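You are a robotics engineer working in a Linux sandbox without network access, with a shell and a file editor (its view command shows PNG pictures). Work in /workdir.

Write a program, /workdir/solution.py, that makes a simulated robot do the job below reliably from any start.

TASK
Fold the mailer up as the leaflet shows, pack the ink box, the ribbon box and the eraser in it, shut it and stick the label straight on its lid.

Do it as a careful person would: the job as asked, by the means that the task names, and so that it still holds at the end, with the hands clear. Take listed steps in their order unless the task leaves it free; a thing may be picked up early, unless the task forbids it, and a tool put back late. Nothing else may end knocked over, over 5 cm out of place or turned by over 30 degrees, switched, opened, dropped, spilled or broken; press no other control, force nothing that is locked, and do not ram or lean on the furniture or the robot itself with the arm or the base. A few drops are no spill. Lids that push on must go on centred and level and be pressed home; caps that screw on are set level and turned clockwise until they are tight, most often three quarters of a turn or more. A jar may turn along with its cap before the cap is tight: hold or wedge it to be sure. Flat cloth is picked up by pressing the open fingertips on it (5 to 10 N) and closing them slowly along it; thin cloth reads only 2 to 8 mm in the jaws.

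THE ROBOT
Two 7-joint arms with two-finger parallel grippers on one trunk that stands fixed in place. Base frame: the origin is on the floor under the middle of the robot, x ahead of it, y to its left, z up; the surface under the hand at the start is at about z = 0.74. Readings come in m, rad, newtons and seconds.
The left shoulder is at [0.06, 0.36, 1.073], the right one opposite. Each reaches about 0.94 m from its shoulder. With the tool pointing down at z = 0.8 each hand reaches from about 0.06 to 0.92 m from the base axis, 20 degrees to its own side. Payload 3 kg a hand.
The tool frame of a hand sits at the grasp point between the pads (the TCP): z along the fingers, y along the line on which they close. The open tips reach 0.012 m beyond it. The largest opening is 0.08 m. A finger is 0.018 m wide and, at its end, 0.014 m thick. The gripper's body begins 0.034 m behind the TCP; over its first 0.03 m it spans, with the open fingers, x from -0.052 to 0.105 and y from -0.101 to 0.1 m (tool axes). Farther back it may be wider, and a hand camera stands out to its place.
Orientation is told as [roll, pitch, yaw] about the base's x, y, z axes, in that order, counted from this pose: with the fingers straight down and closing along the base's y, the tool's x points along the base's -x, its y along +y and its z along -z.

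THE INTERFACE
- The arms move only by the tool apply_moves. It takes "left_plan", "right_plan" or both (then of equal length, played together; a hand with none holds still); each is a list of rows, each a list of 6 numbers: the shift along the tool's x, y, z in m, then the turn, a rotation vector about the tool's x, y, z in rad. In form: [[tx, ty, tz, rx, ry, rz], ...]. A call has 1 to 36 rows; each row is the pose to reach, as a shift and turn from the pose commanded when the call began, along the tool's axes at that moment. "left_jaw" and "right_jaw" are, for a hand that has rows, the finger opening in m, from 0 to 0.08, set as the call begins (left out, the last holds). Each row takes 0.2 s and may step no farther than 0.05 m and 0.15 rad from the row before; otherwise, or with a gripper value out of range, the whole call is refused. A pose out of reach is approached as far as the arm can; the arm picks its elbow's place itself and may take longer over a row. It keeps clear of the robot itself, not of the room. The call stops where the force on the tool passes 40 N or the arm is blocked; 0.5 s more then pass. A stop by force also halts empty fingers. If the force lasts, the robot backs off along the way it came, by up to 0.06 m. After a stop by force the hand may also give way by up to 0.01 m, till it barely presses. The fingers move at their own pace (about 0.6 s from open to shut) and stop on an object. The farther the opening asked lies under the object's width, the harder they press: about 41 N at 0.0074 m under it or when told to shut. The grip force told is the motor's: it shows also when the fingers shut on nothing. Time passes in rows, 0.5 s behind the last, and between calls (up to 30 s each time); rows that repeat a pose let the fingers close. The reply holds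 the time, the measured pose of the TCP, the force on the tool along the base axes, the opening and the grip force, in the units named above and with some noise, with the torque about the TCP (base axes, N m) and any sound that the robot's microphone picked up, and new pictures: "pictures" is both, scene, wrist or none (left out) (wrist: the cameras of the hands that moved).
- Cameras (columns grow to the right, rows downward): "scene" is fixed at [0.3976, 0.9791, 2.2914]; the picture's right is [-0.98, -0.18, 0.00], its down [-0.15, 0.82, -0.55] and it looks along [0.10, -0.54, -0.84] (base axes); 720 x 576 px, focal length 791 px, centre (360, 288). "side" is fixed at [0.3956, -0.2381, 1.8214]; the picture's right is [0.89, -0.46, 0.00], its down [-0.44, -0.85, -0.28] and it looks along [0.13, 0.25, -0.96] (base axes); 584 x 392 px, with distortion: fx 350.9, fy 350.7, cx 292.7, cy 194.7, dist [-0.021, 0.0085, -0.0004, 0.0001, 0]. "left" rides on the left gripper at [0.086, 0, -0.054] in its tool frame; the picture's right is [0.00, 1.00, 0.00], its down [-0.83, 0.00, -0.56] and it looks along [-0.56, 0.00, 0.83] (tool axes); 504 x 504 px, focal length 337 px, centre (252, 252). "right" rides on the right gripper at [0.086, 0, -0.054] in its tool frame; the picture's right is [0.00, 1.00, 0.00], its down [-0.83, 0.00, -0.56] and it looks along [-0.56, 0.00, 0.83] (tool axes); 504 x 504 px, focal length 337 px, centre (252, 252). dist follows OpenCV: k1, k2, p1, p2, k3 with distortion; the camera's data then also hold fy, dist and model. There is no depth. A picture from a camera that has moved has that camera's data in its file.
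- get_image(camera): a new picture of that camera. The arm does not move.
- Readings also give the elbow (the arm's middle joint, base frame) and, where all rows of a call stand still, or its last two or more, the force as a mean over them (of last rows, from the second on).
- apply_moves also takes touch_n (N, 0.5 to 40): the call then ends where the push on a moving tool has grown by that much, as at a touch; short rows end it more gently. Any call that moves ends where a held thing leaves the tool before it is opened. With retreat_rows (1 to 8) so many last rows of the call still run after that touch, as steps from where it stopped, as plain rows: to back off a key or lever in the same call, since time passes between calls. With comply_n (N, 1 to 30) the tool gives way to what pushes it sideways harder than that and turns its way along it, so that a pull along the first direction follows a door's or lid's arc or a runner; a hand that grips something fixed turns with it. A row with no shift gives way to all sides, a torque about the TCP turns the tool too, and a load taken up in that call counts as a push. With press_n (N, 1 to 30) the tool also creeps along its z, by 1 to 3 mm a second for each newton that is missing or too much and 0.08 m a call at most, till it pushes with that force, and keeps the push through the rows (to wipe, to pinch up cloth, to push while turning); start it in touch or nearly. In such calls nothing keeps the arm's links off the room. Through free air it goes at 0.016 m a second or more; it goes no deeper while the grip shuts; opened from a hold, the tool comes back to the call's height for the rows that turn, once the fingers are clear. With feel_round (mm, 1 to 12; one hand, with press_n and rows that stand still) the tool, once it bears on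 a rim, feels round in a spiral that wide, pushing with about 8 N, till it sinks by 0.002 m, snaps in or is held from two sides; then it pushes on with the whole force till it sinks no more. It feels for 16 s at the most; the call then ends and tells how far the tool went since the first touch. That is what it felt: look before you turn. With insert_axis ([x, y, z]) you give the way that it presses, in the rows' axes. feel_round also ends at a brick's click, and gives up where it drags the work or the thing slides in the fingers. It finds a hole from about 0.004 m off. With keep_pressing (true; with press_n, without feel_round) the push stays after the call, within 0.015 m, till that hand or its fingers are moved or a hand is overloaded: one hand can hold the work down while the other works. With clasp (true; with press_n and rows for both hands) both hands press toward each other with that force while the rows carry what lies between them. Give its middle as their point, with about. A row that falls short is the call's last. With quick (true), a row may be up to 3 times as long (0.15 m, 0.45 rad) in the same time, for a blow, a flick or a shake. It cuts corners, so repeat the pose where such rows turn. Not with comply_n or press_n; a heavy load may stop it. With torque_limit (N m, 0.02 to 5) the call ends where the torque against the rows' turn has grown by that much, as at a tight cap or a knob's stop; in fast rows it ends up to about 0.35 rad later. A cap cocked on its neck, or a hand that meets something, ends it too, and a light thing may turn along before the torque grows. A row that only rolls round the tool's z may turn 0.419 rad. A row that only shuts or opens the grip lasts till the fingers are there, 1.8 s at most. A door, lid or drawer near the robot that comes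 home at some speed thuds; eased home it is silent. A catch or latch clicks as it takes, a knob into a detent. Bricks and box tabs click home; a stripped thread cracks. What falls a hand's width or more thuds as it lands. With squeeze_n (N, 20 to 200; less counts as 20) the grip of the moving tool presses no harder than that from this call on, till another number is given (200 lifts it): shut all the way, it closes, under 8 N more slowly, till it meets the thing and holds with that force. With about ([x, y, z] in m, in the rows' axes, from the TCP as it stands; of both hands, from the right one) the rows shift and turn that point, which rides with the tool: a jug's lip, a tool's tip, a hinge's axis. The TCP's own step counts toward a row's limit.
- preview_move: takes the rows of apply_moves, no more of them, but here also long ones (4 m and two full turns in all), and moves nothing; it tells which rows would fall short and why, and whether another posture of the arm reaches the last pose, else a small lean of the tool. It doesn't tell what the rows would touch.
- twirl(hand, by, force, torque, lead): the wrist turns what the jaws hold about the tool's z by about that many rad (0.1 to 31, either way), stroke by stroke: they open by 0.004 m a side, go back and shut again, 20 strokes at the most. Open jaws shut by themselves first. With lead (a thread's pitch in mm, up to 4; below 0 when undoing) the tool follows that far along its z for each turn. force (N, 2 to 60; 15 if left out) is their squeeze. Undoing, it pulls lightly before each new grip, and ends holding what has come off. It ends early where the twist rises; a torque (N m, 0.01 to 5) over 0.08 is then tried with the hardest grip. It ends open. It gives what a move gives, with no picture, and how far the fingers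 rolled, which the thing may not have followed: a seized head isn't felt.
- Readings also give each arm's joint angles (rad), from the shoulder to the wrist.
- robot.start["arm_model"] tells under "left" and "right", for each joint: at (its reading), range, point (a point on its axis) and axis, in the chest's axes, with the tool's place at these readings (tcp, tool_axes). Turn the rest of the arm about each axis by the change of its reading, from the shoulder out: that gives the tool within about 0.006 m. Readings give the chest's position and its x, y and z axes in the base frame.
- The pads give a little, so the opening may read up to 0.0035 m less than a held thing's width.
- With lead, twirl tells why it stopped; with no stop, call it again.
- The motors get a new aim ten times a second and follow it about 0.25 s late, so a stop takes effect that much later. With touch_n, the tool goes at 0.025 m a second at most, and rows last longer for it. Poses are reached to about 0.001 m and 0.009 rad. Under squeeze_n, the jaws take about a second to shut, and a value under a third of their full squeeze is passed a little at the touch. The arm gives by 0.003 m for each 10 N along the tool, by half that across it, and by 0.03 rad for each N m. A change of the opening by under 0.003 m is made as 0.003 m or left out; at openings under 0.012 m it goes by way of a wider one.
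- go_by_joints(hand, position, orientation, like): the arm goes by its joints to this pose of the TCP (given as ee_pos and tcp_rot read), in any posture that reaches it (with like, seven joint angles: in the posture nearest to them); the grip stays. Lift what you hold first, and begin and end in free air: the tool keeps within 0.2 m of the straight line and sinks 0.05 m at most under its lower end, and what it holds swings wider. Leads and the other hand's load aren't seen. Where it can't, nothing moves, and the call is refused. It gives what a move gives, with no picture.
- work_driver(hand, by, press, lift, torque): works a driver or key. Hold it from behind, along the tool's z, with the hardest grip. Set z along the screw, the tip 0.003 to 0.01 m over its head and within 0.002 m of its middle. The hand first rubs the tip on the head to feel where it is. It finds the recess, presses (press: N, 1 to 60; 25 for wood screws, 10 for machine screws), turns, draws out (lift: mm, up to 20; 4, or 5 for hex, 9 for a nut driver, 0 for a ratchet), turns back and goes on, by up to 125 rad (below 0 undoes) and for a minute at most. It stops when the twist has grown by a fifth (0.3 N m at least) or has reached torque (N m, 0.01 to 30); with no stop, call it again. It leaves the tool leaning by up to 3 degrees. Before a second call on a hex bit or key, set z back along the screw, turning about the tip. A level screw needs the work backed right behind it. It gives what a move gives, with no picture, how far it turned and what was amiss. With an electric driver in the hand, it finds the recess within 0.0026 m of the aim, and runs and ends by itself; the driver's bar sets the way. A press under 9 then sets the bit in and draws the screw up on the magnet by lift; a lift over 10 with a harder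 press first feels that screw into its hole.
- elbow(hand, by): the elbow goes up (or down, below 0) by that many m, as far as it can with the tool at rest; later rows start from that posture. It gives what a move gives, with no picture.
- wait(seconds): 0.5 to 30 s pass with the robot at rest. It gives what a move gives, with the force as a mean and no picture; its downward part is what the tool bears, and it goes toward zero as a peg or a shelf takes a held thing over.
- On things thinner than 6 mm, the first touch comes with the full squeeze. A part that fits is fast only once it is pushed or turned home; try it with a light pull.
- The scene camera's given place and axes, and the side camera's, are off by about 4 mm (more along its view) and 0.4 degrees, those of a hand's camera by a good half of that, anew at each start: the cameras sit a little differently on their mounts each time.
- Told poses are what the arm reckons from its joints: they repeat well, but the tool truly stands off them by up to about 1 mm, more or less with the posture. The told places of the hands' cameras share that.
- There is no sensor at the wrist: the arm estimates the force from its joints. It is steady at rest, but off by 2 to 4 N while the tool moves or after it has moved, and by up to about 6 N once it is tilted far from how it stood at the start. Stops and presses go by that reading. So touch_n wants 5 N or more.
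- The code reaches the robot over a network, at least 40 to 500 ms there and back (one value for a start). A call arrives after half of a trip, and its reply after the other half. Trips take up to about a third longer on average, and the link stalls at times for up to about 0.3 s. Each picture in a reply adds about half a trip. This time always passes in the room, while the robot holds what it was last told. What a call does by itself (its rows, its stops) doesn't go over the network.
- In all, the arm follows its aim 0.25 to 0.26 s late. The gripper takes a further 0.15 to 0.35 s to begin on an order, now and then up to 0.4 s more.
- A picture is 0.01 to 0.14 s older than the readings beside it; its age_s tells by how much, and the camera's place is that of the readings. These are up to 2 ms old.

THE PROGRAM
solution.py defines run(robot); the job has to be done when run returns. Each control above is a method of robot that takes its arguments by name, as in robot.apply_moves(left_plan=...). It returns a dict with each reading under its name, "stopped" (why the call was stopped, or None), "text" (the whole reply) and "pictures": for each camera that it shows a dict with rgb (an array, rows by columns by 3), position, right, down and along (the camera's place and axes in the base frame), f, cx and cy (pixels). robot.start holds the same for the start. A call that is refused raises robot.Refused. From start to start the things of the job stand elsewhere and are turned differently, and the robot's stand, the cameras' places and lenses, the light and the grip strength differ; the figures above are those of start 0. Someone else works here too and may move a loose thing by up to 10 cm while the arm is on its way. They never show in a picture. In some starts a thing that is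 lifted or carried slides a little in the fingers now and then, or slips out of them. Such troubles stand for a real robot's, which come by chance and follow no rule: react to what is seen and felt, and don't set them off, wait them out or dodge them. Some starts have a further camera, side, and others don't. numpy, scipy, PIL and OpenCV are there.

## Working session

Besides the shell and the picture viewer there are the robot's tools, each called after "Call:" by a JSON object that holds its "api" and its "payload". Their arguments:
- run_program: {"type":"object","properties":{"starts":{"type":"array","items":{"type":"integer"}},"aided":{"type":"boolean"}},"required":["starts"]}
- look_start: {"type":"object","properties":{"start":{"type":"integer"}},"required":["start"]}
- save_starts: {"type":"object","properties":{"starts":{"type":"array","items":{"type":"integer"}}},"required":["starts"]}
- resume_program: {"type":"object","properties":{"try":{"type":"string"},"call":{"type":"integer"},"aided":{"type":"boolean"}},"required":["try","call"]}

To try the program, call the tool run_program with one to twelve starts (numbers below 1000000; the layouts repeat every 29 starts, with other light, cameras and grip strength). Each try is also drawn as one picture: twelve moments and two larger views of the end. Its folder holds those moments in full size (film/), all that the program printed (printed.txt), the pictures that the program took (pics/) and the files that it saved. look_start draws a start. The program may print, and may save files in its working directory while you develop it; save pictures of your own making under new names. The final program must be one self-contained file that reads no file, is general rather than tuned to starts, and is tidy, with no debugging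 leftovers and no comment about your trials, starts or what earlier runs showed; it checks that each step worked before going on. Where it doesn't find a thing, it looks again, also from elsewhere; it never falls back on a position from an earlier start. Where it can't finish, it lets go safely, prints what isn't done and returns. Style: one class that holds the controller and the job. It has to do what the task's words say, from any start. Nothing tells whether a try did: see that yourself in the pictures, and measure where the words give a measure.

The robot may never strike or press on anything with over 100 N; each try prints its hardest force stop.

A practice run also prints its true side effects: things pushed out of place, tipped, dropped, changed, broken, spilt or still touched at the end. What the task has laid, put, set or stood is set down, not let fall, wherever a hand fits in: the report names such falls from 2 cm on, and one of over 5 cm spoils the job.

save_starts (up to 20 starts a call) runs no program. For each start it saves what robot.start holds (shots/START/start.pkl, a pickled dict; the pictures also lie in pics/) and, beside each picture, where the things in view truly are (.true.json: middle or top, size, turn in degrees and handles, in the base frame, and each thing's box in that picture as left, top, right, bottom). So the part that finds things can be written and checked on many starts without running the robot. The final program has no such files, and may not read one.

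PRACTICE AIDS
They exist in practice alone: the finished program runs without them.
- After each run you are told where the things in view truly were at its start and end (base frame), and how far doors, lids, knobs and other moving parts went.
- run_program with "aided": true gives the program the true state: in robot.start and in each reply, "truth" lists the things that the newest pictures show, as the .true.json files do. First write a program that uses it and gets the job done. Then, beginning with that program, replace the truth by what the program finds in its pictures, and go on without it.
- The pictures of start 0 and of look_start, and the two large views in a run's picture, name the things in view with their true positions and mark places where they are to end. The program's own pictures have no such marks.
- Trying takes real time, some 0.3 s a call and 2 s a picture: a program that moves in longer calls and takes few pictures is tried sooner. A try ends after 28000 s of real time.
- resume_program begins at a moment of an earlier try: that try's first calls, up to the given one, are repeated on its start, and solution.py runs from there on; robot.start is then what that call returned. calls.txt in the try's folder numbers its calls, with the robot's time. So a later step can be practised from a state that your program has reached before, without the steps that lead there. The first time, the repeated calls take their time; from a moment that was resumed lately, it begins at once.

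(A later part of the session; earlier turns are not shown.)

View /workdir/tmp/a.png

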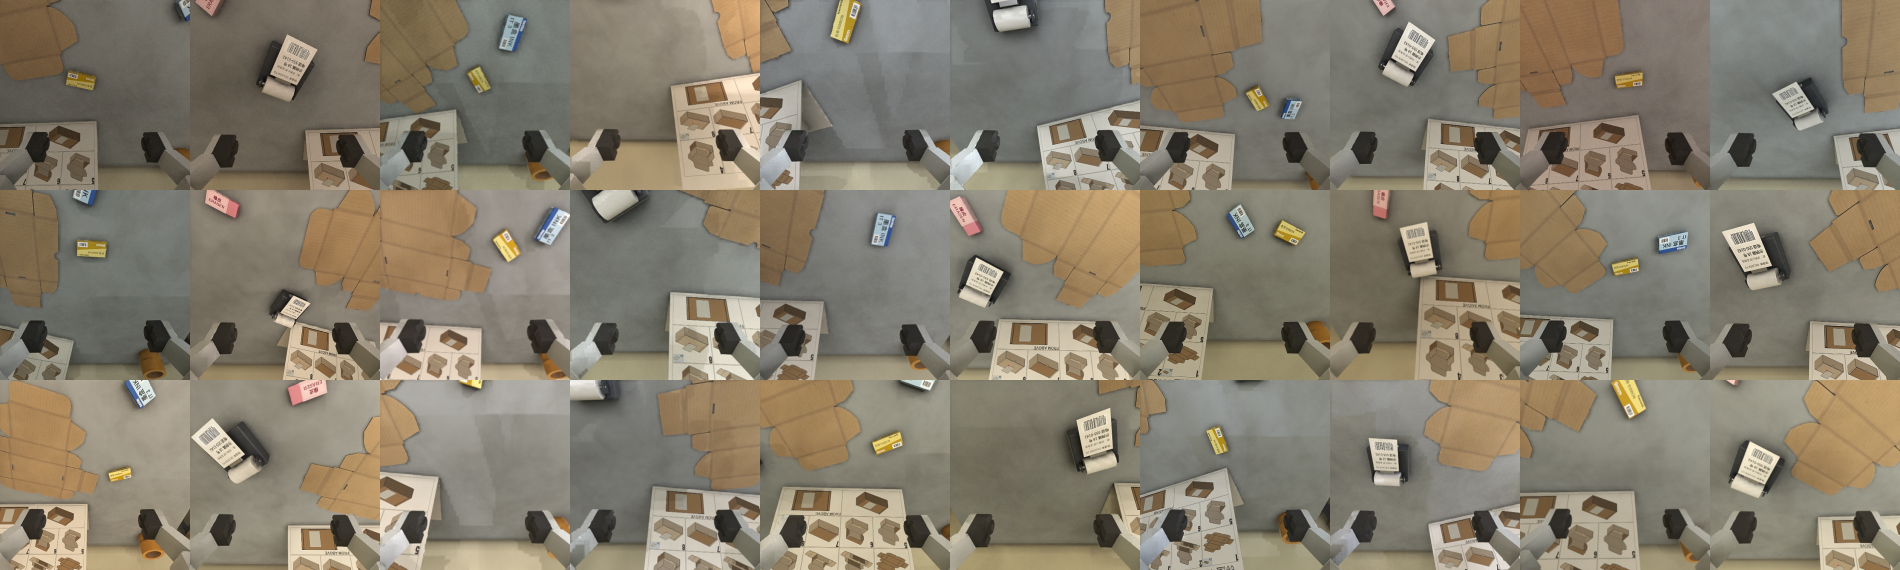

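```bash
cd /workdir; cat dev/lib.py; cat dev/steps.py
```

```text
import numpy as np, os, sys, time, json, re
from scipy.spatial.transform import Rotation as Rot
R0=np.diag([-1.,1,-1]); D=np.pi/180
def rpy(r,p,y): return Rot.from_euler('xyz',[r,p,y]).as_matrix()@R0
def Rx(a): return Rot.from_rotvec([a*D,0,0]).as_matrix()
def Ry(a): return Rot.from_rotvec([0,a*D,0]).as_matrix()
def Rz(a): return Rot.from_rotvec([0,0,a*D]).as_matrix()
SH={'mailer front wall':'F','mailer back wall':'B','mailer lid':'lid','mailer tuck flap':'tuck'}
for s_,n_ in(('left','L'),('right','R')):
    for a_,b_ in(('front ear','fe'),('back ear','be'),('outer wall','o'),('wall top','t'),('inner wall','i'),('lid wing','w')):
        SH[f'mailer {s_} {a_}']=n_+b_
class C:
    def __init__(s,robot):
        s.r=robot; s.last=robot.start; s.cmd={}; s.T={}; s.n=0; s.jaw={}; s.held=set()
        for h in('left','right'): s.sync(h)
        s.upd(robot.start)
    def upd(s,r):
        s.now={t['name']:t for t in r.get('truth',[])}; s.T.update(s.now)
    def meas(s,h): return np.array(s.last[h+'_ee_pos']), rpy(*s.last[h+'_tcp_rot'])
    def sync(s,h): s.cmd[h]=s.meas(h)
    def frame(s):
        m=s.T['mailer']; a=m['yaw']; c=np.array(m['centre']); 
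        s.Mo=np.array([c[0],c[1],0.74]); s.MR=Rz(a)
    def W(s,p,R):
        "mailer frame mm (tip point) -> world TCP"
        Rw=s.MR@R
        return s.Mo+s.MR@(np.array(p,float)/1000)-Rw@np.array([0,0,0.012]),Rw
    def tip(s,h):
        p,R=s.meas(h); return s.MR.T@(p+R@np.array([0,0,.012])-s.Mo)*1000
    def rep(s,tag='',hs=('left','right')):
        o=f"[{s.n}] {tag} t={s.last.get('clock')} "
        for h in hs:
            o+=f"{h[0]}:{np.round(s.tip(h),1).tolist()} F{np.round(s.MR.T@np.array(s.last[h+'_wrist_force']),1).tolist()} o{s.last[h+'_opening']*1000:.1f} "
        if s.last.get('stopped'): o+=' STOP '+str(s.last['stopped'])[8:80]
        for l in s.last['text'].split('\n'):
            if any(w in l for w in('sound','click','heard','short','thud')): o+=' | '+l[:200]
        m=s.now.get('mailer')
        if m: o+=f" M{m['centre']} y{m['yaw']} t{m['tilt']} "
        o+=' '.join(f"{SH[n]}={t['now']:.0f}" for n,t in sorted(s.now.items(),key=lambda x:SH.get(x[0],'')) if n in SH and abs(t['now'])>0.5)
        print(o,flush=True)
    def call(s,**k):
        s.last=s.r.apply_moves(**k); s.n+=1; s.upd(s.last); s.log(k); return s.last
    def log(s,k):
        o=f"[{s.n}] "+' '.join(f"{a}={v if 'plan' not in a else len(v)}" for a,v in k.items())
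        if hasattr(s,'MR'):
            for h in('left','right'): o+=f" {h[0]}:{np.round(s.tip(h),1).tolist()} F{np.round(s.MR.T@np.array(s.last[h+'_wrist_force']),1).tolist()} o{s.last[h+'_opening']*1000:.1f}"
        o+=' | '+' | '.join(l for l in s.last['text'].split('\n') if not re.match(r'(clock|left|right|chest)[_: ]',l) or 'hand' in l)
        open('log.txt','a').write(o+'\n')
        open('q.txt','a').write(json.dumps([s.n,s.last['left_joint angles'],s.last['right_joint angles']],default=list)+'\n')
        for l in s.last['text'].split('\n'):
            if 'leant' in l: print(f'[{s.n}]',l)
    def pic(s,cam):
        r=s.r.get_image(camera=cam); s.n+=1; s.upd(r); return r
    def wait(s,t):
        s.last=s.r.wait(seconds=t); s.n+=1; s.upd(s.last)
    def move(s,left=None,right=None,step=.03,turn=.12,hold=1,tag=None,**k):
        "left/right: list of world poses (p,R), equal length"
        P={h:v for h,v in(('left',left),('right',right)) if v is not None}
        P={h:([v] if isinstance(v,tuple) else v) for h,v in P.items()}
        N=max(len(v) for v in P.values())
        P={h:[s.cmd[h]]+v+[v[-1]]*(N-len(v)) for h,v in P.items()}
        seq={h:[] for h in P}
        for i in range(N):
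            n=1
            for h,v in P.items():
                n=max(n,np.ceil(np.linalg.norm(v[i+1][0]-v[i][0])/step-1e-6),np.ceil(Rot.from_matrix(v[i][1].T@v[i+1][1]).magnitude()/turn-1e-6))
            n=int(n)
            for h,v in P.items():
                rv=Rot.from_matrix(v[i][1].T@v[i+1][1]).as_rotvec()
                for j in range(1,n+1):
                    seq[h].append((v[i][0]+(v[i+1][0]-v[i][0])*j/n, v[i][1]@Rot.from_rotvec(rv*j/n).as_matrix()))
        for h in seq: seq[h]+=[seq[h][-1]]*hold
        for h in('left','right'):
            if h+'_jaw' in k:
                if s.jaw.get(h)==k[h+'_jaw']: del k[h+'_jaw']
                else: s.jaw[h]=k[h+'_jaw']
        L=len(next(iter(seq.values()))); pics=k.pop('pictures',None); i=0
        while i<L:
            j=min(L,i+36)
            for h in seq:
                for q in range(i,j):
                    if Rot.from_matrix(s.cmd[h][1].T@seq[h][q][1]).magnitude()>2.8: j=q;break
            a={}
            for h in seq:
                p0,Ra=s.cmd[h]
                a[h+'_plan']=[[float(x) for x in(*(Ra.T@(p-p0)),*Rot.from_matrix(Ra.T@R).as_rotvec())] for p,R in seq[h][i:j]]
            if j==L and pics: a['pictures']=pics
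            s.call(**a,**k); k.pop('left_jaw',0); k.pop('right_jaw',0)
            if s.last['stopped'] and 'left the tool' in s.last['stopped']:
                print('(left the tool)'); i+=int(re.search(r'row (\d+)',s.last['stopped']).group(1))-1
                for h in seq: s.sync(h)
                continue
            if s.last['stopped'] and 'as was asked' not in s.last['stopped']: ang(s,'!!',list(seq)[0]); s.stop()
            if 'out of reach' in s.last['text']:
                print([l for l in s.last['text'].split('\n') if 'out of reach' in l][0][:300]); raise SystemExit
            if s.last['stopped'] or 'press_n' in k or 'comply_n' in k:
                for h in seq:
                    if h not in s.held or s.last['stopped'] and 'as was asked' not in s.last['stopped']: s.sync(h)
            else:
                for h in seq: s.cmd[h]=seq[h][j-1]
            if s.last['stopped']: break
            i=j
        if tag is not None: s.rep(tag,tuple(P))
        return s.last['stopped']
    def m(s,left=None,right=None,**k):
        f=lambda v: None if v is None else [s.W(*x) for x in([v] if isinstance(v,tuple) else v)]
        return s.move(f(left),f(right),**k)
F0=np.diag([1.,-1,-1])
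def H(az,lean=0,roll=0):
    "camera side toward azimuth az; body leans toward the camera side by lean; roll: body leans toward az+90"
    return Rz(az)@Ry(lean)@Rx(-roll)@F0
def at(p,R,off):
    "tip pose such that tool-frame offset (mm from tip centre) lies at p"
    return (np.array(p,float)-R@np.array(off,float),R)
def _hold(s,h,n=12,depth=10,keep=True):
    p,R=s.cmd[h]
    s.move(**{h:(p-[0,0,depth/1000],R)},touch_n=5,step=.002,hold=0)
    ax=[float(v) for v in s.cmd[h][1].T@np.array([0,0,-1.])]
    k={} if abs(ax[2])>.999 else {'insert_axis':ax}
    s.move(**{h:s.cmd[h]},press_n=n,hold=4,keep_pressing=keep,**k)
C.hold=_hold
def _brief(s,tag,h):
    m=s.now.get('mailer'); c=s.MR.T@(np.array(m['centre'])-s.Mo)*1000
    print(tag,np.round(s.tip(h),1),np.round(s.MR.T@np.array(s.last[h+'_wrist_force']),1),'M',np.round(c[:2]),m['yaw'],(s.last['stopped'] or '')[:60])
C.brief=_brief
def ang(c,tag,h='right'):
    m=c.now.get('mailer'); s=''
    if m:
        q=c.MR.T@(np.array(m['centre'])-c.Mo)*1000; s=f"M({q[0]:.0f},{q[1]:.0f},{q[2]:.0f} y{m['yaw']:.0f} t{m['tilt']})"
    snd=[l[:80] for l in c.last['text'].split('\n') if any(w in l for w in('sound','click','heard','short','thud'))]
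    for n,t in c.now.items():
        if n=='mailer lid' and 'mailer back wall' not in c.now:
            q=c.MR.T@(np.array(t['pivot'])-np.array(m['centre'] if m else c.Mo))*1000; s+=f" B~{np.degrees(np.arctan2(q[2]+.5,q[1]-51.5)):.0f}"
    print(f'[{c.n}]',tag,np.round(c.tip(h)).astype(int),np.round(c.MR.T@np.array(c.last[h+'_wrist_force'])).astype(int),s,' '.join(f"{SH[n]}={t['now']:.0f}" for n,t in sorted(c.now.items(),key=lambda x:SH.get(x[0],'')) if n in SH and abs(t['now'])>0.7),short(c.last['stopped']),*snd,'q',*np.round(c.last[h+'_joint angles'][4:7],1),'ez',round(c.last[h+'_elbow'][2],2),flush=True)

def short(t):
    if not t: return ''
    if 'as much as was asked' in t: return 'touch'
    return 'STOP '+t[8:100]


def _F(s,h): return s.MR.T@np.array(s.last.get(h+'_mean force',s.last[h+'_wrist_force']))
C.F=_F
def _feel(s,h,d,n,maxd=12,k=2.,first=0):
    "creep along d (mailer frame) till the force is n; returns the force"
    d=np.array(d,float); f0=s.F(h); gone=0; st=first or max(2,n/k*.6)
    for i in range(10):
        p,R=s.cmd[h]; s.move(**{h:(p+s.MR@d*st/1000,R)},step=.0015,hold=3); gone+=st
        f=-(s.F(h)-f0)@d
        if f>.8*n or gone>maxd: break
        st=(n-f)/k if f>2 else max(2,min(4,n/k))
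    return f
C.feel=_feel
def _hold2(s,h,n=20):
    f0=s.F(h); s.feel(h,[0,0,-1],n,25,first=8)
    f=s.MR@(s.F(h)-f0); p,R=s.cmd[h]
    s.move(**{h:(p+np.array([f[0]/5000,f[1]/5000,(f[2]-n)/2000-np.hypot(f[0],f[1])/4000]),R)},step=.003,hold=2)
C.hold=_hold2

def _stop(s): raise SystemExit
C.stop=_stop
def _prev(s,left,right):
    a={}
    for h,v in(('left',left),('right',right)):
        p0,Ra=s.cmd[h]; a[h+'_plan']=[[float(x) for x in(*(Ra.T@(p-p0)),*Rot.from_matrix(Ra.T@R).as_rotvec())] for p,R in[s.W(*x) for x in v]]
    return s.r.preview_move(**a)['text']
C.prev=_prev

def _elb(s,h,by):
    s.last=s.r.elbow(hand=h,by=by); s.n+=1; s.upd(s.last); s.sync(h); print('elbow',h,s.last[h+'_elbow'],s.last[h+'_joint angles'])
C.elb=_elb

import pickle,glob
_mv=C.move
def _move(s,*a,**k):
    r=_mv(s,*a,**k); pickle.dump((s.last['clock'],s.cmd,s.jaw,s.Mo,s.MR),open('states.pkl','ab')); return r
C.move=_move
def _load(s,run):
    f=open(glob.glob('/workdir/runs/%03d_*/states.pkl'%run)[0],'rb'); L=[]
    while f.peek(1): L.append(pickle.load(f))
    t,s.cmd,s.jaw,s.Mo,s.MR=min(L,key=lambda x:abs(x[0]-s.last['clock'])); print('state',t,s.last['clock'])
C.load=_load
def _goj(s,h,pose,like=None,world=False):
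    p,R=pose if world else s.W(*pose)
    k={} if like is None else {'like':like}
    s.last=s.r.go_by_joints(hand=h,position=[float(v) for v in p],orientation=[float(v) for v in Rot.from_matrix(R@R0.T).as_euler('xyz')],**k); s.n+=1; s.upd(s.last); s.sync(h)
    print('goj',h,np.round(s.last[h+'_joint angles'],1),'err %.1f'%(1e3*np.linalg.norm(s.meas(h)[0]-p)),s.last['clock'])
C.goj=_goj
from lib import *
import model
def cs(a): return np.cos(a*D),np.sin(a*D)
def see_all(c):
    c.m(left=([-110,70,300],H(-90,-30)),right=([150,70,300],H(-90,-30)),left_jaw=0,right_jaw=0,pictures='both')
    c.m(left=([-200,200,180],H(135)))
def press(c,h,p,R,n=20,via=[],jaw=.08):
    c.m(**{h:via+[([p[0],p[1],60],R),([p[0],p[1],p[2]+7],R)],h+'_jaw':jaw}); c.hold(h,n)
def up(c,h,dz=.06):
    p,R=c.cmd[h]; c.move(**{h:(p+[0,0,dz],R)},hold=2)
    if np.linalg.norm(c.meas(h)[0]-c.cmd[h][0])>.003: c.sync(h)
def cmdtip(c,h): return c.MR.T@(c.cmd[h][0]+c.cmd[h][1]@[0,0,.012]-c.Mo)*1000
def poser(hinge,az,R,off):
    o=np.array([*cs(az),0]); hp=np.array([*hinge,0.])
    return lambda u,z,R=R: at(hp+o*u+[0,0,z],R,off)
def bite(c,h,hinge,az,L,R,off,holder,n=8):
    "fingertip on the table against the edge; returns z and commanded radius"
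    P=poser(hinge,az,R,off); o=np.array([*cs(az),0]); hp=np.array([*hinge,0.]); off=np.array(off)
    holder()
    c.m(**{h:[P(L+7,zz) for zz in(30,18,11,7,5,3.8,3,*np.arange(2.6,-1.7,-.3))]},hold=2); z=(c.tip(h)+R@off)[2]; ang(c,f'table z{z:.2f}',h)
    c.m(**{h:P(L+3,z)},hold=3,step=.002)
    f=c.feel(h,-o,n,k=3,first=3); u=(c.tip(h)+R@off-hp)@o; r=(cmdtip(c,h)+R@off-hp)@o
    ang(c,f'bite z{z:.1f} u{u:.1f} r{r:.1f}',h)
    return P,z,u,r
def front(c):
    h='right'; RL=H(90,20); x=55
    c.m(right=([150,-140,90],H(0)),right_jaw=.004)
    c.m(left=[([-20,200,100],H(90,0)),([-20,100,100],H(90,15)),([-15,18,12],RL)],left_jaw=.08)
    P,z,u,r=bite(c,h,(x,-51.5),-90,56,H(0),[0,-16,0],lambda:c.hold('left',24))
    c.m(right=[P(r*cs(a)[0],z+r*cs(a)[1]) for a in range(4,37,4)],hold=0); ang(c,'36')
    c.m(right=[P(56,z+r*cs(36)[1]),P(70,z+r*cs(36)[1])],step=.004); ang(c,'off')
    P=poser((x,-51.5),-90,H(-90),[-9,0,0])
    c.m(right=[P(75,30),P(62,z+2)]); 
    c.m(right=[P(54*cs(a)[0],z+max(2,54*cs(a)[1]-9),H(-90,np.interp(a,[25,65],[0,15]))) for a in range(10,66,5)],step=.006); ang(c,'65')
    cor=lambda a,rho: P(rho*cs(a)[0]+1.5*cs(a)[1],1.5+rho*cs(a)[1]-1.5*cs(a)[0],H(-90,20))
    c.m(right=[cor(a,np.interp(a,[70,100,140],[46,38,28])) for a in range(72,140,6)],step=.01,hold=2); ang(c,'front')
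    c.m(right=[cor(a,np.interp(a,[70,100,140],[46,38,28])) for a in range(130,60,-10)]+[P(60,90,H(-90,10))]); ang(c,'rel')
    up(c,'left',.1)
def back(c):
    h='left'; x=-10; R=H(-90); off=[9,0,0]
    c.m(left=[([-60,150,130],H(135)),([-60,220,130],H(-135)),([x,275,60],R)],left_jaw=0)
    c.m(right=[([0,-15,90],H(-90)),([0,-15,14],H(-90))],right_jaw=.08)
    P,z,u,r=bite(c,h,(x,51.5),90,206.5,R,off,lambda:c.hold('right',20),6)
    r-=56.8; Q=lambda a,r: P(56.8+r*cs(a)[0],z+r*cs(a)[1])
    for A in((1,2,3,4,6,8,10,12,14,16,18,20,22,24,26,28),(30,32,34,36),):
        c.m(left=[Q(a,r-a/40) for a in A],hold=0); ang(c,A[-1],h)
    c.m(left=[Q(a,r+(36-a)/3) for a in range(34,5,-3)]+[P(215,12)],step=.02); ang(c,'off',h)
    Q=lambda a,d,r=204: P(r*cs(a)[0],max(3,r*cs(a)[1]-d))
    c.m(left=[P(213,6),P(211,3),P(206,3)],step=.003); ang(c,'seat',h)
    for A in((5,6,8,10,12),(14,16,18,21),(24,27,30,35),(40,45,50,55)):
        c.m(left=[Q(a,np.interp(a,[5,30],[17,18]),np.interp(a,[5,15,30,55],[205,205,206.5,208])) for a in A],hold=0); ang(c,A[-1],h)
    c.m(left=[Q(a,22,210) for a in range(55,24,-5)]+[P(215,60)]); ang(c,'off',h)
    up(c,'right',.09)
    press(c,'right',[178,0,3],H(0,12),24,via=[([178,-40,110],H(-45,10)),([178,0,100],H(0,12))],jaw=.07)
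def back2(c):
    h='left'; P=poser((-40,51.5),90,H(-45),[9,14,0]); Q=lambda a,d,r=204: P(r*cs(a)[0],max(3,r*cs(a)[1]-d))
    c.m(left=[P(222,50),P(215,30)])
    c.m(left=[Q(a,32,207) for a in range(18,81,5)]); ang(c,'80',h)
    cor=lambda a,rho=174: P(rho*cs(a)[0]+1.5*cs(a)[1],1.5+rho*cs(a)[1]-1.5*cs(a)[0])
    for A in((85,92,100,110),(120,130),(138,),(145,),(152,),(157,)):
        c.m(left=[cor(a) for a in A]); ang(c,A[-1],h)
    c.m(left=[cor(a) for a in range(140,59,-10)]+[P(120,230)]); ang(c,'rel',h)
def mir(s,pose):
    if s>0: return pose
    M=np.diag([-1.,1,1]); return (M@np.array(pose[0],float),M@pose[1]@np.diag([1.,-1,1]))
def back_ear_path(g=50):
    out=[]
    for e in(0,15,30,45,60,75,90,105,120,135,145):
        R=Rx(np.interp(e,[0,90],[0,5]))@Ry(np.interp(e,[0,15,60,90],[30,30,10,0]))@H(-min(e,90)); z=np.interp(e,[0,45,90,120],[28,30,25,21])
        y0=np.interp(e,[0,30,90,135],[78,62,60,61]); rho=np.interp(e,[0,90,145],[24,27,28])
        p=[90+rho*cs(e)[0]+1.5*cs(e)[1],y0-rho*cs(e)[1]+1.5*cs(e)[0],z]
        out.append((e,at(p,R,[-9,-g/2,0])))
    return out
def ears(c,s):
    h='right' if s>0 else 'left'; M=lambda L:[mir(s,p) for p in L]
    B=back_ear_path(); p0,R0_=B[0][1]
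    c.m(**{h:M([([200,110,220],H(-45,10)),(p0+[70,0,60],R0_),(p0+[40,0,8],R0_),(p0+[15,0,2],R0_),(p0,R0_)]),h+'_jaw':.05})
    for i in range(1,11,2): c.m(**{h:M([B[i][1],B[i+1][1]])},step=.008); ang(c,B[i+1][0],h)
    c.m(**{h:M([B[8][1],(B[7][1][0]+[10,-10,10],B[7][1][1]),([90,-5,90],H(-90,8))])},step=.015); ang(c,'rel',h)
    B=front_ear_path(); p0,R0_=B[0][1]
    c.m(**{h:M([(p0+[0,-5,70],R0_),(p0+[0,-5,15],R0_),(p0,R0_)]),h+'_jaw':.07})
    for i in range(1,11,2): c.m(**{h:M([B[i][1],B[i+1][1]])},step=.008); ang(c,B[i+1][0],h)
    c.m(**{h:M([B[8][1],(B[6][1][0]+[10,0,10],B[6][1][1]),(B[6][1][0]+[15,0,70],B[6][1][1])])},step=.015); ang(c,'rel',h)
def front_ear_path(g=70):
    out=[]
    for e in(0,15,30,45,60,75,90,105,120,135,145):
        az=np.interp(e,[30,90],[-135,-90]); R=H(az); z=20; rel=e-(az+180)
        y0=np.interp(e,[0,30,90,135],[82,62,60,61]); rho=np.interp(e,[0,90,145],[30,32,36]); d=1.5+9*abs(cs(rel)[1])
        p=[90+rho*cs(e)[0]+d*cs(e)[1],-y0+rho*cs(e)[1]-d*cs(e)[0],z]
        out.append((e,at(p,R,[0,-g/2,0])))
    return out
def pinch_front(c,s):
    "the hand of side s pinches the front wall"
    h='right' if s>0 else 'left'; M=lambda L:[mir(s,p) for p in L]; R=H(0,8)
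    c.m(**{h:M([([66,-60,110],R),([66,-60,45],R),([66,-60,24],R)]),h+'_jaw':.07})
    c.m(**{h:M([([66,-51.5,24],R)]),h+'_jaw':0},step=.003,hold=5); ang(c,'pinched %.1f'%(c.last[h+'_opening']*1e3),h)
def side_a(c,s):
    h='right' if s>0 else 'left'; o='left' if s>0 else 'right'; M=lambda L:[mir(s,p) for p in L]; R=H(-90); y=-22
    mv=lambda L,**k: c.m(**{h:M(L)},**k)
    P=lambda u,z,g=4,y=y: at([153.7+u,y,z],R,[0,g/2+14,0])
    mv([P(64,80),P(64,30)],**{h+'_jaw':.004})
    p,Rr=c.cmd[o]; c.move(**{o:(p-[0,0,.006],Rr)},step=.002,hold=2); ang(c,'holder',o)
    mv([P(63,zz) for zz in(18,11,7,5,3.8,3,*np.arange(2.6,-1.7,-.3))],hold=2); z=c.tip(h)[2]
    z+=.5; mv([P(63,z),P(63,z),P(59.3,z)],hold=3,step=.002); c.feel(h,[-s,0,0],8,k=3,first=3)
    u=s*c.tip(h)[0]-16-153.7; r=s*cmdtip(c,h)[0]-16-153.7; ang(c,f'bite z{z:.1f} u{u:.1f} r{r:.1f}',h)
    for A in(range(3,25,3),range(27,40,3),range(42,52,3)):
        mv([P(r*cs(a)[0],z+r*cs(a)[1]) for a in A],hold=0); ang(c,A[-1],h)
    mv([P((r+(51-a)/4)*cs(a)[0],z+(r+(51-a)/4)*cs(a)[1]) for a in range(48,11,-4)]+[P(66,10),P(62,3)]); ang(c,'off',h)
    for A in(range(10,41,5),range(45,71,5)):
        mv([P(54*cs(a)[0],max(3,z+54*cs(a)[1]-9)) for a in A],step=.006); ang(c,A[-1],h)
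    cor=lambda a,rho=38: P(-1.5+rho*cs(a)[0]+3*cs(a)[1],5+rho*cs(a)[1]-3*cs(a)[0],y=np.interp(a,[80,130],[y,0]))
    for A in(range(76,101,6),range(106,140,6),range(142,173,6)):
        mv([cor(a,np.interp(a,[70,120],[42,48])) for a in A]); ang(c,A[-1],h)
def side_b(c,s,y=-15,ln=-12):
    h='right' if s>0 else 'left'; M=lambda L:[mir(s,p) for p in L]
    mv=lambda L,**k: c.m(**{h:M(L)},**k)
    G=lambda r: Ry(r)@H(-90,ln)
    mv([([x,0,z],H(-90)) for x,z in((135,32),(158,52),(180,62),(182,80))]+[([160,y,80],G(0))])
    mv([([160,y,zz],G(0)) for zz in(79,78,60,35,25,22)],**{h+'_jaw':.04})
    mv([([157,y,22],G(0))],**{h+'_jaw':0},hold=4)
    def P(a):
        r=np.interp(a,[10,70],[0,14]); return ([93.3+63.8*cs(a)[0]-20.5*cs(r)[1],y,1.5+63.8*cs(a)[1]+20.5*cs(r)[0]],G(-r))
    mv([P(a) for a in range(4,77,4)]); ang(c,76,h)
    O=lambda x,z,r,g=80: at([x,y,z],G(r),[0,-g/2,0])
    mv([O(113,83,-14,20)],**{h+'_jaw':.02},hold=3)
    mv([O(140,84,0,50),O(160,70,20),O(160,40,35),O(150,23,35)],**{h+'_jaw':.08},step=.012); ang(c,'seat',h)
    Q=lambda a,g=80: O(93.3+49*cs(a)[0],1.5+49*cs(a)[1],35,g)
    mv([Q(a) for a in range(28,90,4)]); ang(c,88,h)
    mv([Q(88,g) for g in(68,56,50)],**{h+'_jaw':.05},hold=3)
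    G=lambda r: Ry(r)@H(-90,-6)
    mv([O(95,44,30,46),O(95,30,26,46),O(94,21,24,46)],**{h+'_jaw':.046},step=.005,hold=3); ang(c,'seat',h)
def side_c(c,s,y=-15):
    h='right' if s>0 else 'left'; o='left' if s>0 else 'right'; M=lambda L:[mir(s,p) for p in L]
    mv=lambda L,**k: c.m(**{h:M(L)},**k); mo=lambda L,**k: c.m(**{o:M(L)},**k)
    K=lambda x,z,r: at([x,y,z],Ry(r)@H(-90,-6),[0,0,-47])
    R=H(180,8); p=c.tip(o)*[s,1,1]
    mo([(p+[0,1.5,0],Rx(-3)@R)],hold=1)
    mv([K(92,66,24),K(91,62,23),K(88,61.5,22)],step=.0015,turn=.03,hold=2); ang(c,'drag',h)
    mo([(p+[0,1.5,0],Rx(-3)@R)],**{o+'_jaw':.02},hold=2); c.sync(o); ang(c,'open',h)
    mv([K(85,61.5,21)],step=.0015,turn=.03,hold=2); ang(c,'drag',h)
    mo([(p,R)],**{o+'_jaw':.045},hold=1); mo([([-66,-55,75],R),([-120,-55,90],R)]); ang(c,'free',h)
    R=H(90,35)
    mo([([-230,0,130],H(170,8)),([-230,140,130],H(120,15)),([-85,160,85],R),([-85,115,46],R)],**{o+'_jaw':.08},hold=0)
    mo([([-85,70,46],R)],step=.006,hold=2); ang(c,'B',o); print(cmdtip(c,o))
    mo([([-85,66,46],R)],step=.003,hold=2); ang(c,'B',o)
def side_d(c,s,y=-15):
    h='right' if s>0 else 'left'; M=lambda L:[mir(s,p) for p in L]
    mv=lambda L,**k: c.m(**{h:M(L)},**k)
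    K=lambda x,z,r: at([x,y,z],Ry(r)@H(-90,-6),[0,0,-47])
    mv([K(79,60,10),K(72,57,0),K(67,54,0),K(68,54,0)],step=.0015,turn=.04,hold=2); ang(c,f'flip',h)
    for x,z,r,g in((69,61,0,24),(71,64,0,16),(72,66,0,12),(72,66,0,8),(72,62,0,8),(72,58,0,8),(72,54,0,8),(72,51,0,8)):
        mv([K(x,z,r)],step=.0015,turn=.04,hold=3,**{h+'_jaw':g/1000}); ang(c,f'{z} {r} {g} %.1f'%(c.last[h+'_opening']*1e3),h)
    print([l for l in c.last['text'].split('\n') if not re.match(r'(clock|left|right|chest)[_: ]',l)])
    mv([K(72,70,0)],**{h+'_jaw':0.03},hold=4); ang(c,'open',h)
def side_e(c,s):
    h='right' if s>0 else 'left'; o='left' if s>0 else 'right'; M=lambda L:[mir(s,p) for p in L]
    mv=lambda L,**k: c.m(**{h:M(L)},**k); mo=lambda L,**k: c.m(**{o:M(L)},**k)
    R=H(90,35)
    c.Mo=c.Mo+c.MR@[(c.tip(h)[0]-90*s)/1000,0,0]
    mo([([-85,115,46],R),([-85,160,85],R),([-220,140,190],H(130,15)),([-200,-15,190],H(180,0)),([-60,-15,190],H(180,0))],**{o+'_jaw':0}); ang(c,'front of lid',o)
    L=lambda a,r=125: ([-60,53+r*cs(a)[1]-16*cs(a)[0],58+r*cs(a)[0]],H(180,0))
    mo([L(a) for a in range(-10,41,10)]); ang(c,40,o)
    mo([L(a) for a in range(50,81,10)]); ang(c,80,o)
    mo([L(a) for a in range(70,-1,-20)]+[([-220,0,190],H(180))]); ang(c,'rel',o)
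    mv([([90,-18,16],H(-90,-6))],**{h+'_jaw':.03},hold=4)
    mv([([90,-18,40],H(-90,-6))],hold=1); c.sync(h); ang(c,'open',h)
    mv([([90,-18,80],H(-90,-6)),([66,-51.5,80],H(0,8)),([66,-51.5,45],H(0,8)),([66,-51.5,24],H(0,8))],**{h+'_jaw':.04}); ang(c,'down',h)
    mv([([66,-51.5,24],H(0,8))],**{h+'_jaw':0},hold=5); ang(c,'pinch',h)
    mo([([-220,-20,130],H(-90))])
def side_f(c,s,y=-15):
    h='right' if s>0 else 'left'; M=lambda L:[mir(s,p) for p in L]
    mv=lambda L,**k: c.m(**{h:M(L)},**k)
    K=lambda x,z,r: at([x,y,z],Ry(r)@H(-90,-6),[0,0,-47])
    for x,z,r,g in((92,67,22,40),(91,66,15,30),(90,66,8,20),(90,66,2,12),(90,66,0,8),(90,62,0,8),(90,58,0,8),(90,54,0,8),(90,51,0,8)):
        mv([K(x,z,r)],step=.0015,turn=.04,hold=3,**{h+'_jaw':g/1000}); ang(c,f'{z} {r} {g} %.1f'%(c.last[h+'_opening']*1e3),h)
        if 'click' in c.last['text']: break
    mv([K(90,70,0)],**{h+'_jaw':0.03},hold=4); ang(c,'open',h)
def LF(b,x,n,sl,R,off):
    "pose in the frame of the lid leaning back by b; n toward the inside, sl along the lid"
    T=Rx(-b); return at(np.array([0,53.3,58.3])+T@[x,-n,sl],T@R,off)
def tuck(c,s,x=15,gend=.015):
    h='right' if s>0 else 'left'; M=lambda L:[mir(s,p) for p in L]
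    mv=lambda L,**k: c.m(**{h:M(L)},**k); R=H(0); g=40
    bk=[0,g/2+14,0]
    mv([([170,-40,200],R),([170,110,200],R),LF(0,x+60,-15,138,R,bk),LF(0,x,-15,138,R,bk)],**{h+'_jaw':g/1000}); ang(c,'behind',h)
    mv([LF(0,x,40*cs(t)[1]-1.5*cs(t)[0],99.7+38*cs(t)[0]+1.5*cs(t)[1],R,bk) for t in range(0,91,10)],step=.01); ang(c,'90',h)
    mv([LF(0,x,26,90,R,[0,g/2,0])],step=.005); ang(c,'110',h)
    mv([LF(0,x,12.5,88,R,[0,0,0])]*3+[LF(0,x,12.5,76,R,[0,0,0])],**{h+'_jaw':.028},step=.005); ang(c,'down',h)
    mv([LF(0,x,gend*500-1.5,74,R,[0,0,0])],**{h+'_jaw':gend},hold=4); ang(c,'flat %.1f'%(c.last[h+'_opening']*1e3),h)
    mv([LF(0,x,gend*500-1.5,74,R,[0,0,0])]*3+[LF(0,x,10,120,R,[0,0,0]),LF(0,x,10,160,R,[0,0,0])],**{h+'_jaw':.04}); ang(c,'rel',h)
def wing(c,s,sl=52,back=65):
    h='right' if s>0 else 'left'; M=lambda L:[mir(s,p) for p in L]
    mv=lambda L,**k: c.m(**{h:M(L)},**k); R=H(25,60); g=44
    bk=[-9,g/2+14,0]
    mv([([200,80,220],H(0,30)),LF(0,160,-back,sl,R,bk),LF(0,108,-back,sl,R,bk)],**{h+'_jaw':g/1000}); ang(c,'behind',h)
    mv([LF(0,108,-3,sl,R,bk)],step=.015); ang(c,'stop',h)
    mv([LF(0,82+np.interp(w,[0,60],[28,37])*cs(w)[0]+1.5*cs(w)[1],np.interp(w,[0,60],[28,37])*cs(w)[1]-1.5*cs(w)[0],sl,R,bk) for w in range(10,81,10)],step=.01); ang(c,'80',h)
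    mv([LF(0,74,23,sl,R,[-9,g/2,0])],step=.005); ang(c,'110',h)
    mv([LF(0,66,11,sl,H(12,60),[-9,0,0])]*3+[LF(0,58,11,sl,H(0,60),[-9,0,0])],**{h+'_jaw':.026},step=.005); ang(c,'in',h)
    mv([LF(0,58,1,sl,H(0,60),[-9,0,0])],**{h+'_jaw':0},hold=4); ang(c,'flat %.1f'%(c.last[h+'_opening']*1e3),h)
def unwing(c,s,b=0,sl=52):
    h='right' if s>0 else 'left'; M=lambda L:[mir(s,p) for p in L]
    mv=lambda L,**k: c.m(**{h:M(L)},**k); R=H(0,60)
    mv([LF(b,58,1,sl,R,[-9,0,0])]*4+[LF(b,70,1,sl,R,[-9,0,0]),LF(b,130,1,sl+30,R,[-9,0,0])],**{h+'_jaw':.03},step=.015); ang(c,'rel',h)
def Vpose(b,t,lam,x=30):
    "palm on the lid's corner, rear tip on the lid, front finger on the tuck"
    Cn=np.array([x,53.3-101.2*cs(b)[1]+1.5*cs(b)[0],58.3+101.2*cs(b)[0]+1.5*cs(b)[1]])
    a=44*np.tan((b-lam)*D); k=180-t-(b-lam); o=min(51*cs(k)[1],44*np.tan(k*D))+3
    R=H(0,0,-lam)
    return at(Cn,R,[0,(a-o)/2,-44]),a+o
def look(target,cam):
    "camera at cam looking at target (world), picture's right horizontal"
    a=np.array(target)-cam; a/=np.linalg.norm(a); r=np.cross(a,[0,0,1.]); r/=np.linalg.norm(r); d=np.cross(a,r)
    Mw=np.c_[r,d,a]; Mt=np.array([[0,1,0],[-.83,0,-.56],[-.56,0,.83]]).T; Mt/=np.linalg.norm(Mt,axis=0)
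    R=Mw@Mt.T; return (np.array(cam)-R@[.086,0,-.054],R)
def lab(c,tag,h='right'):
    t=c.now.get('label'); print(f'[{c.n}]',tag,np.round(c.tip(h)).astype(int),np.round(c.F(h),1),'o%.1f'%(c.last[h+'_opening']*1e3),t and (np.round(c.MR.T@(np.array(t['centre'])-c.Mo)*1000),t['yaw'],t['tilt'],t['size']),short(c.last['stopped']),'q',*np.round(c.last[h+'_joint angles'][3:7],1))
```

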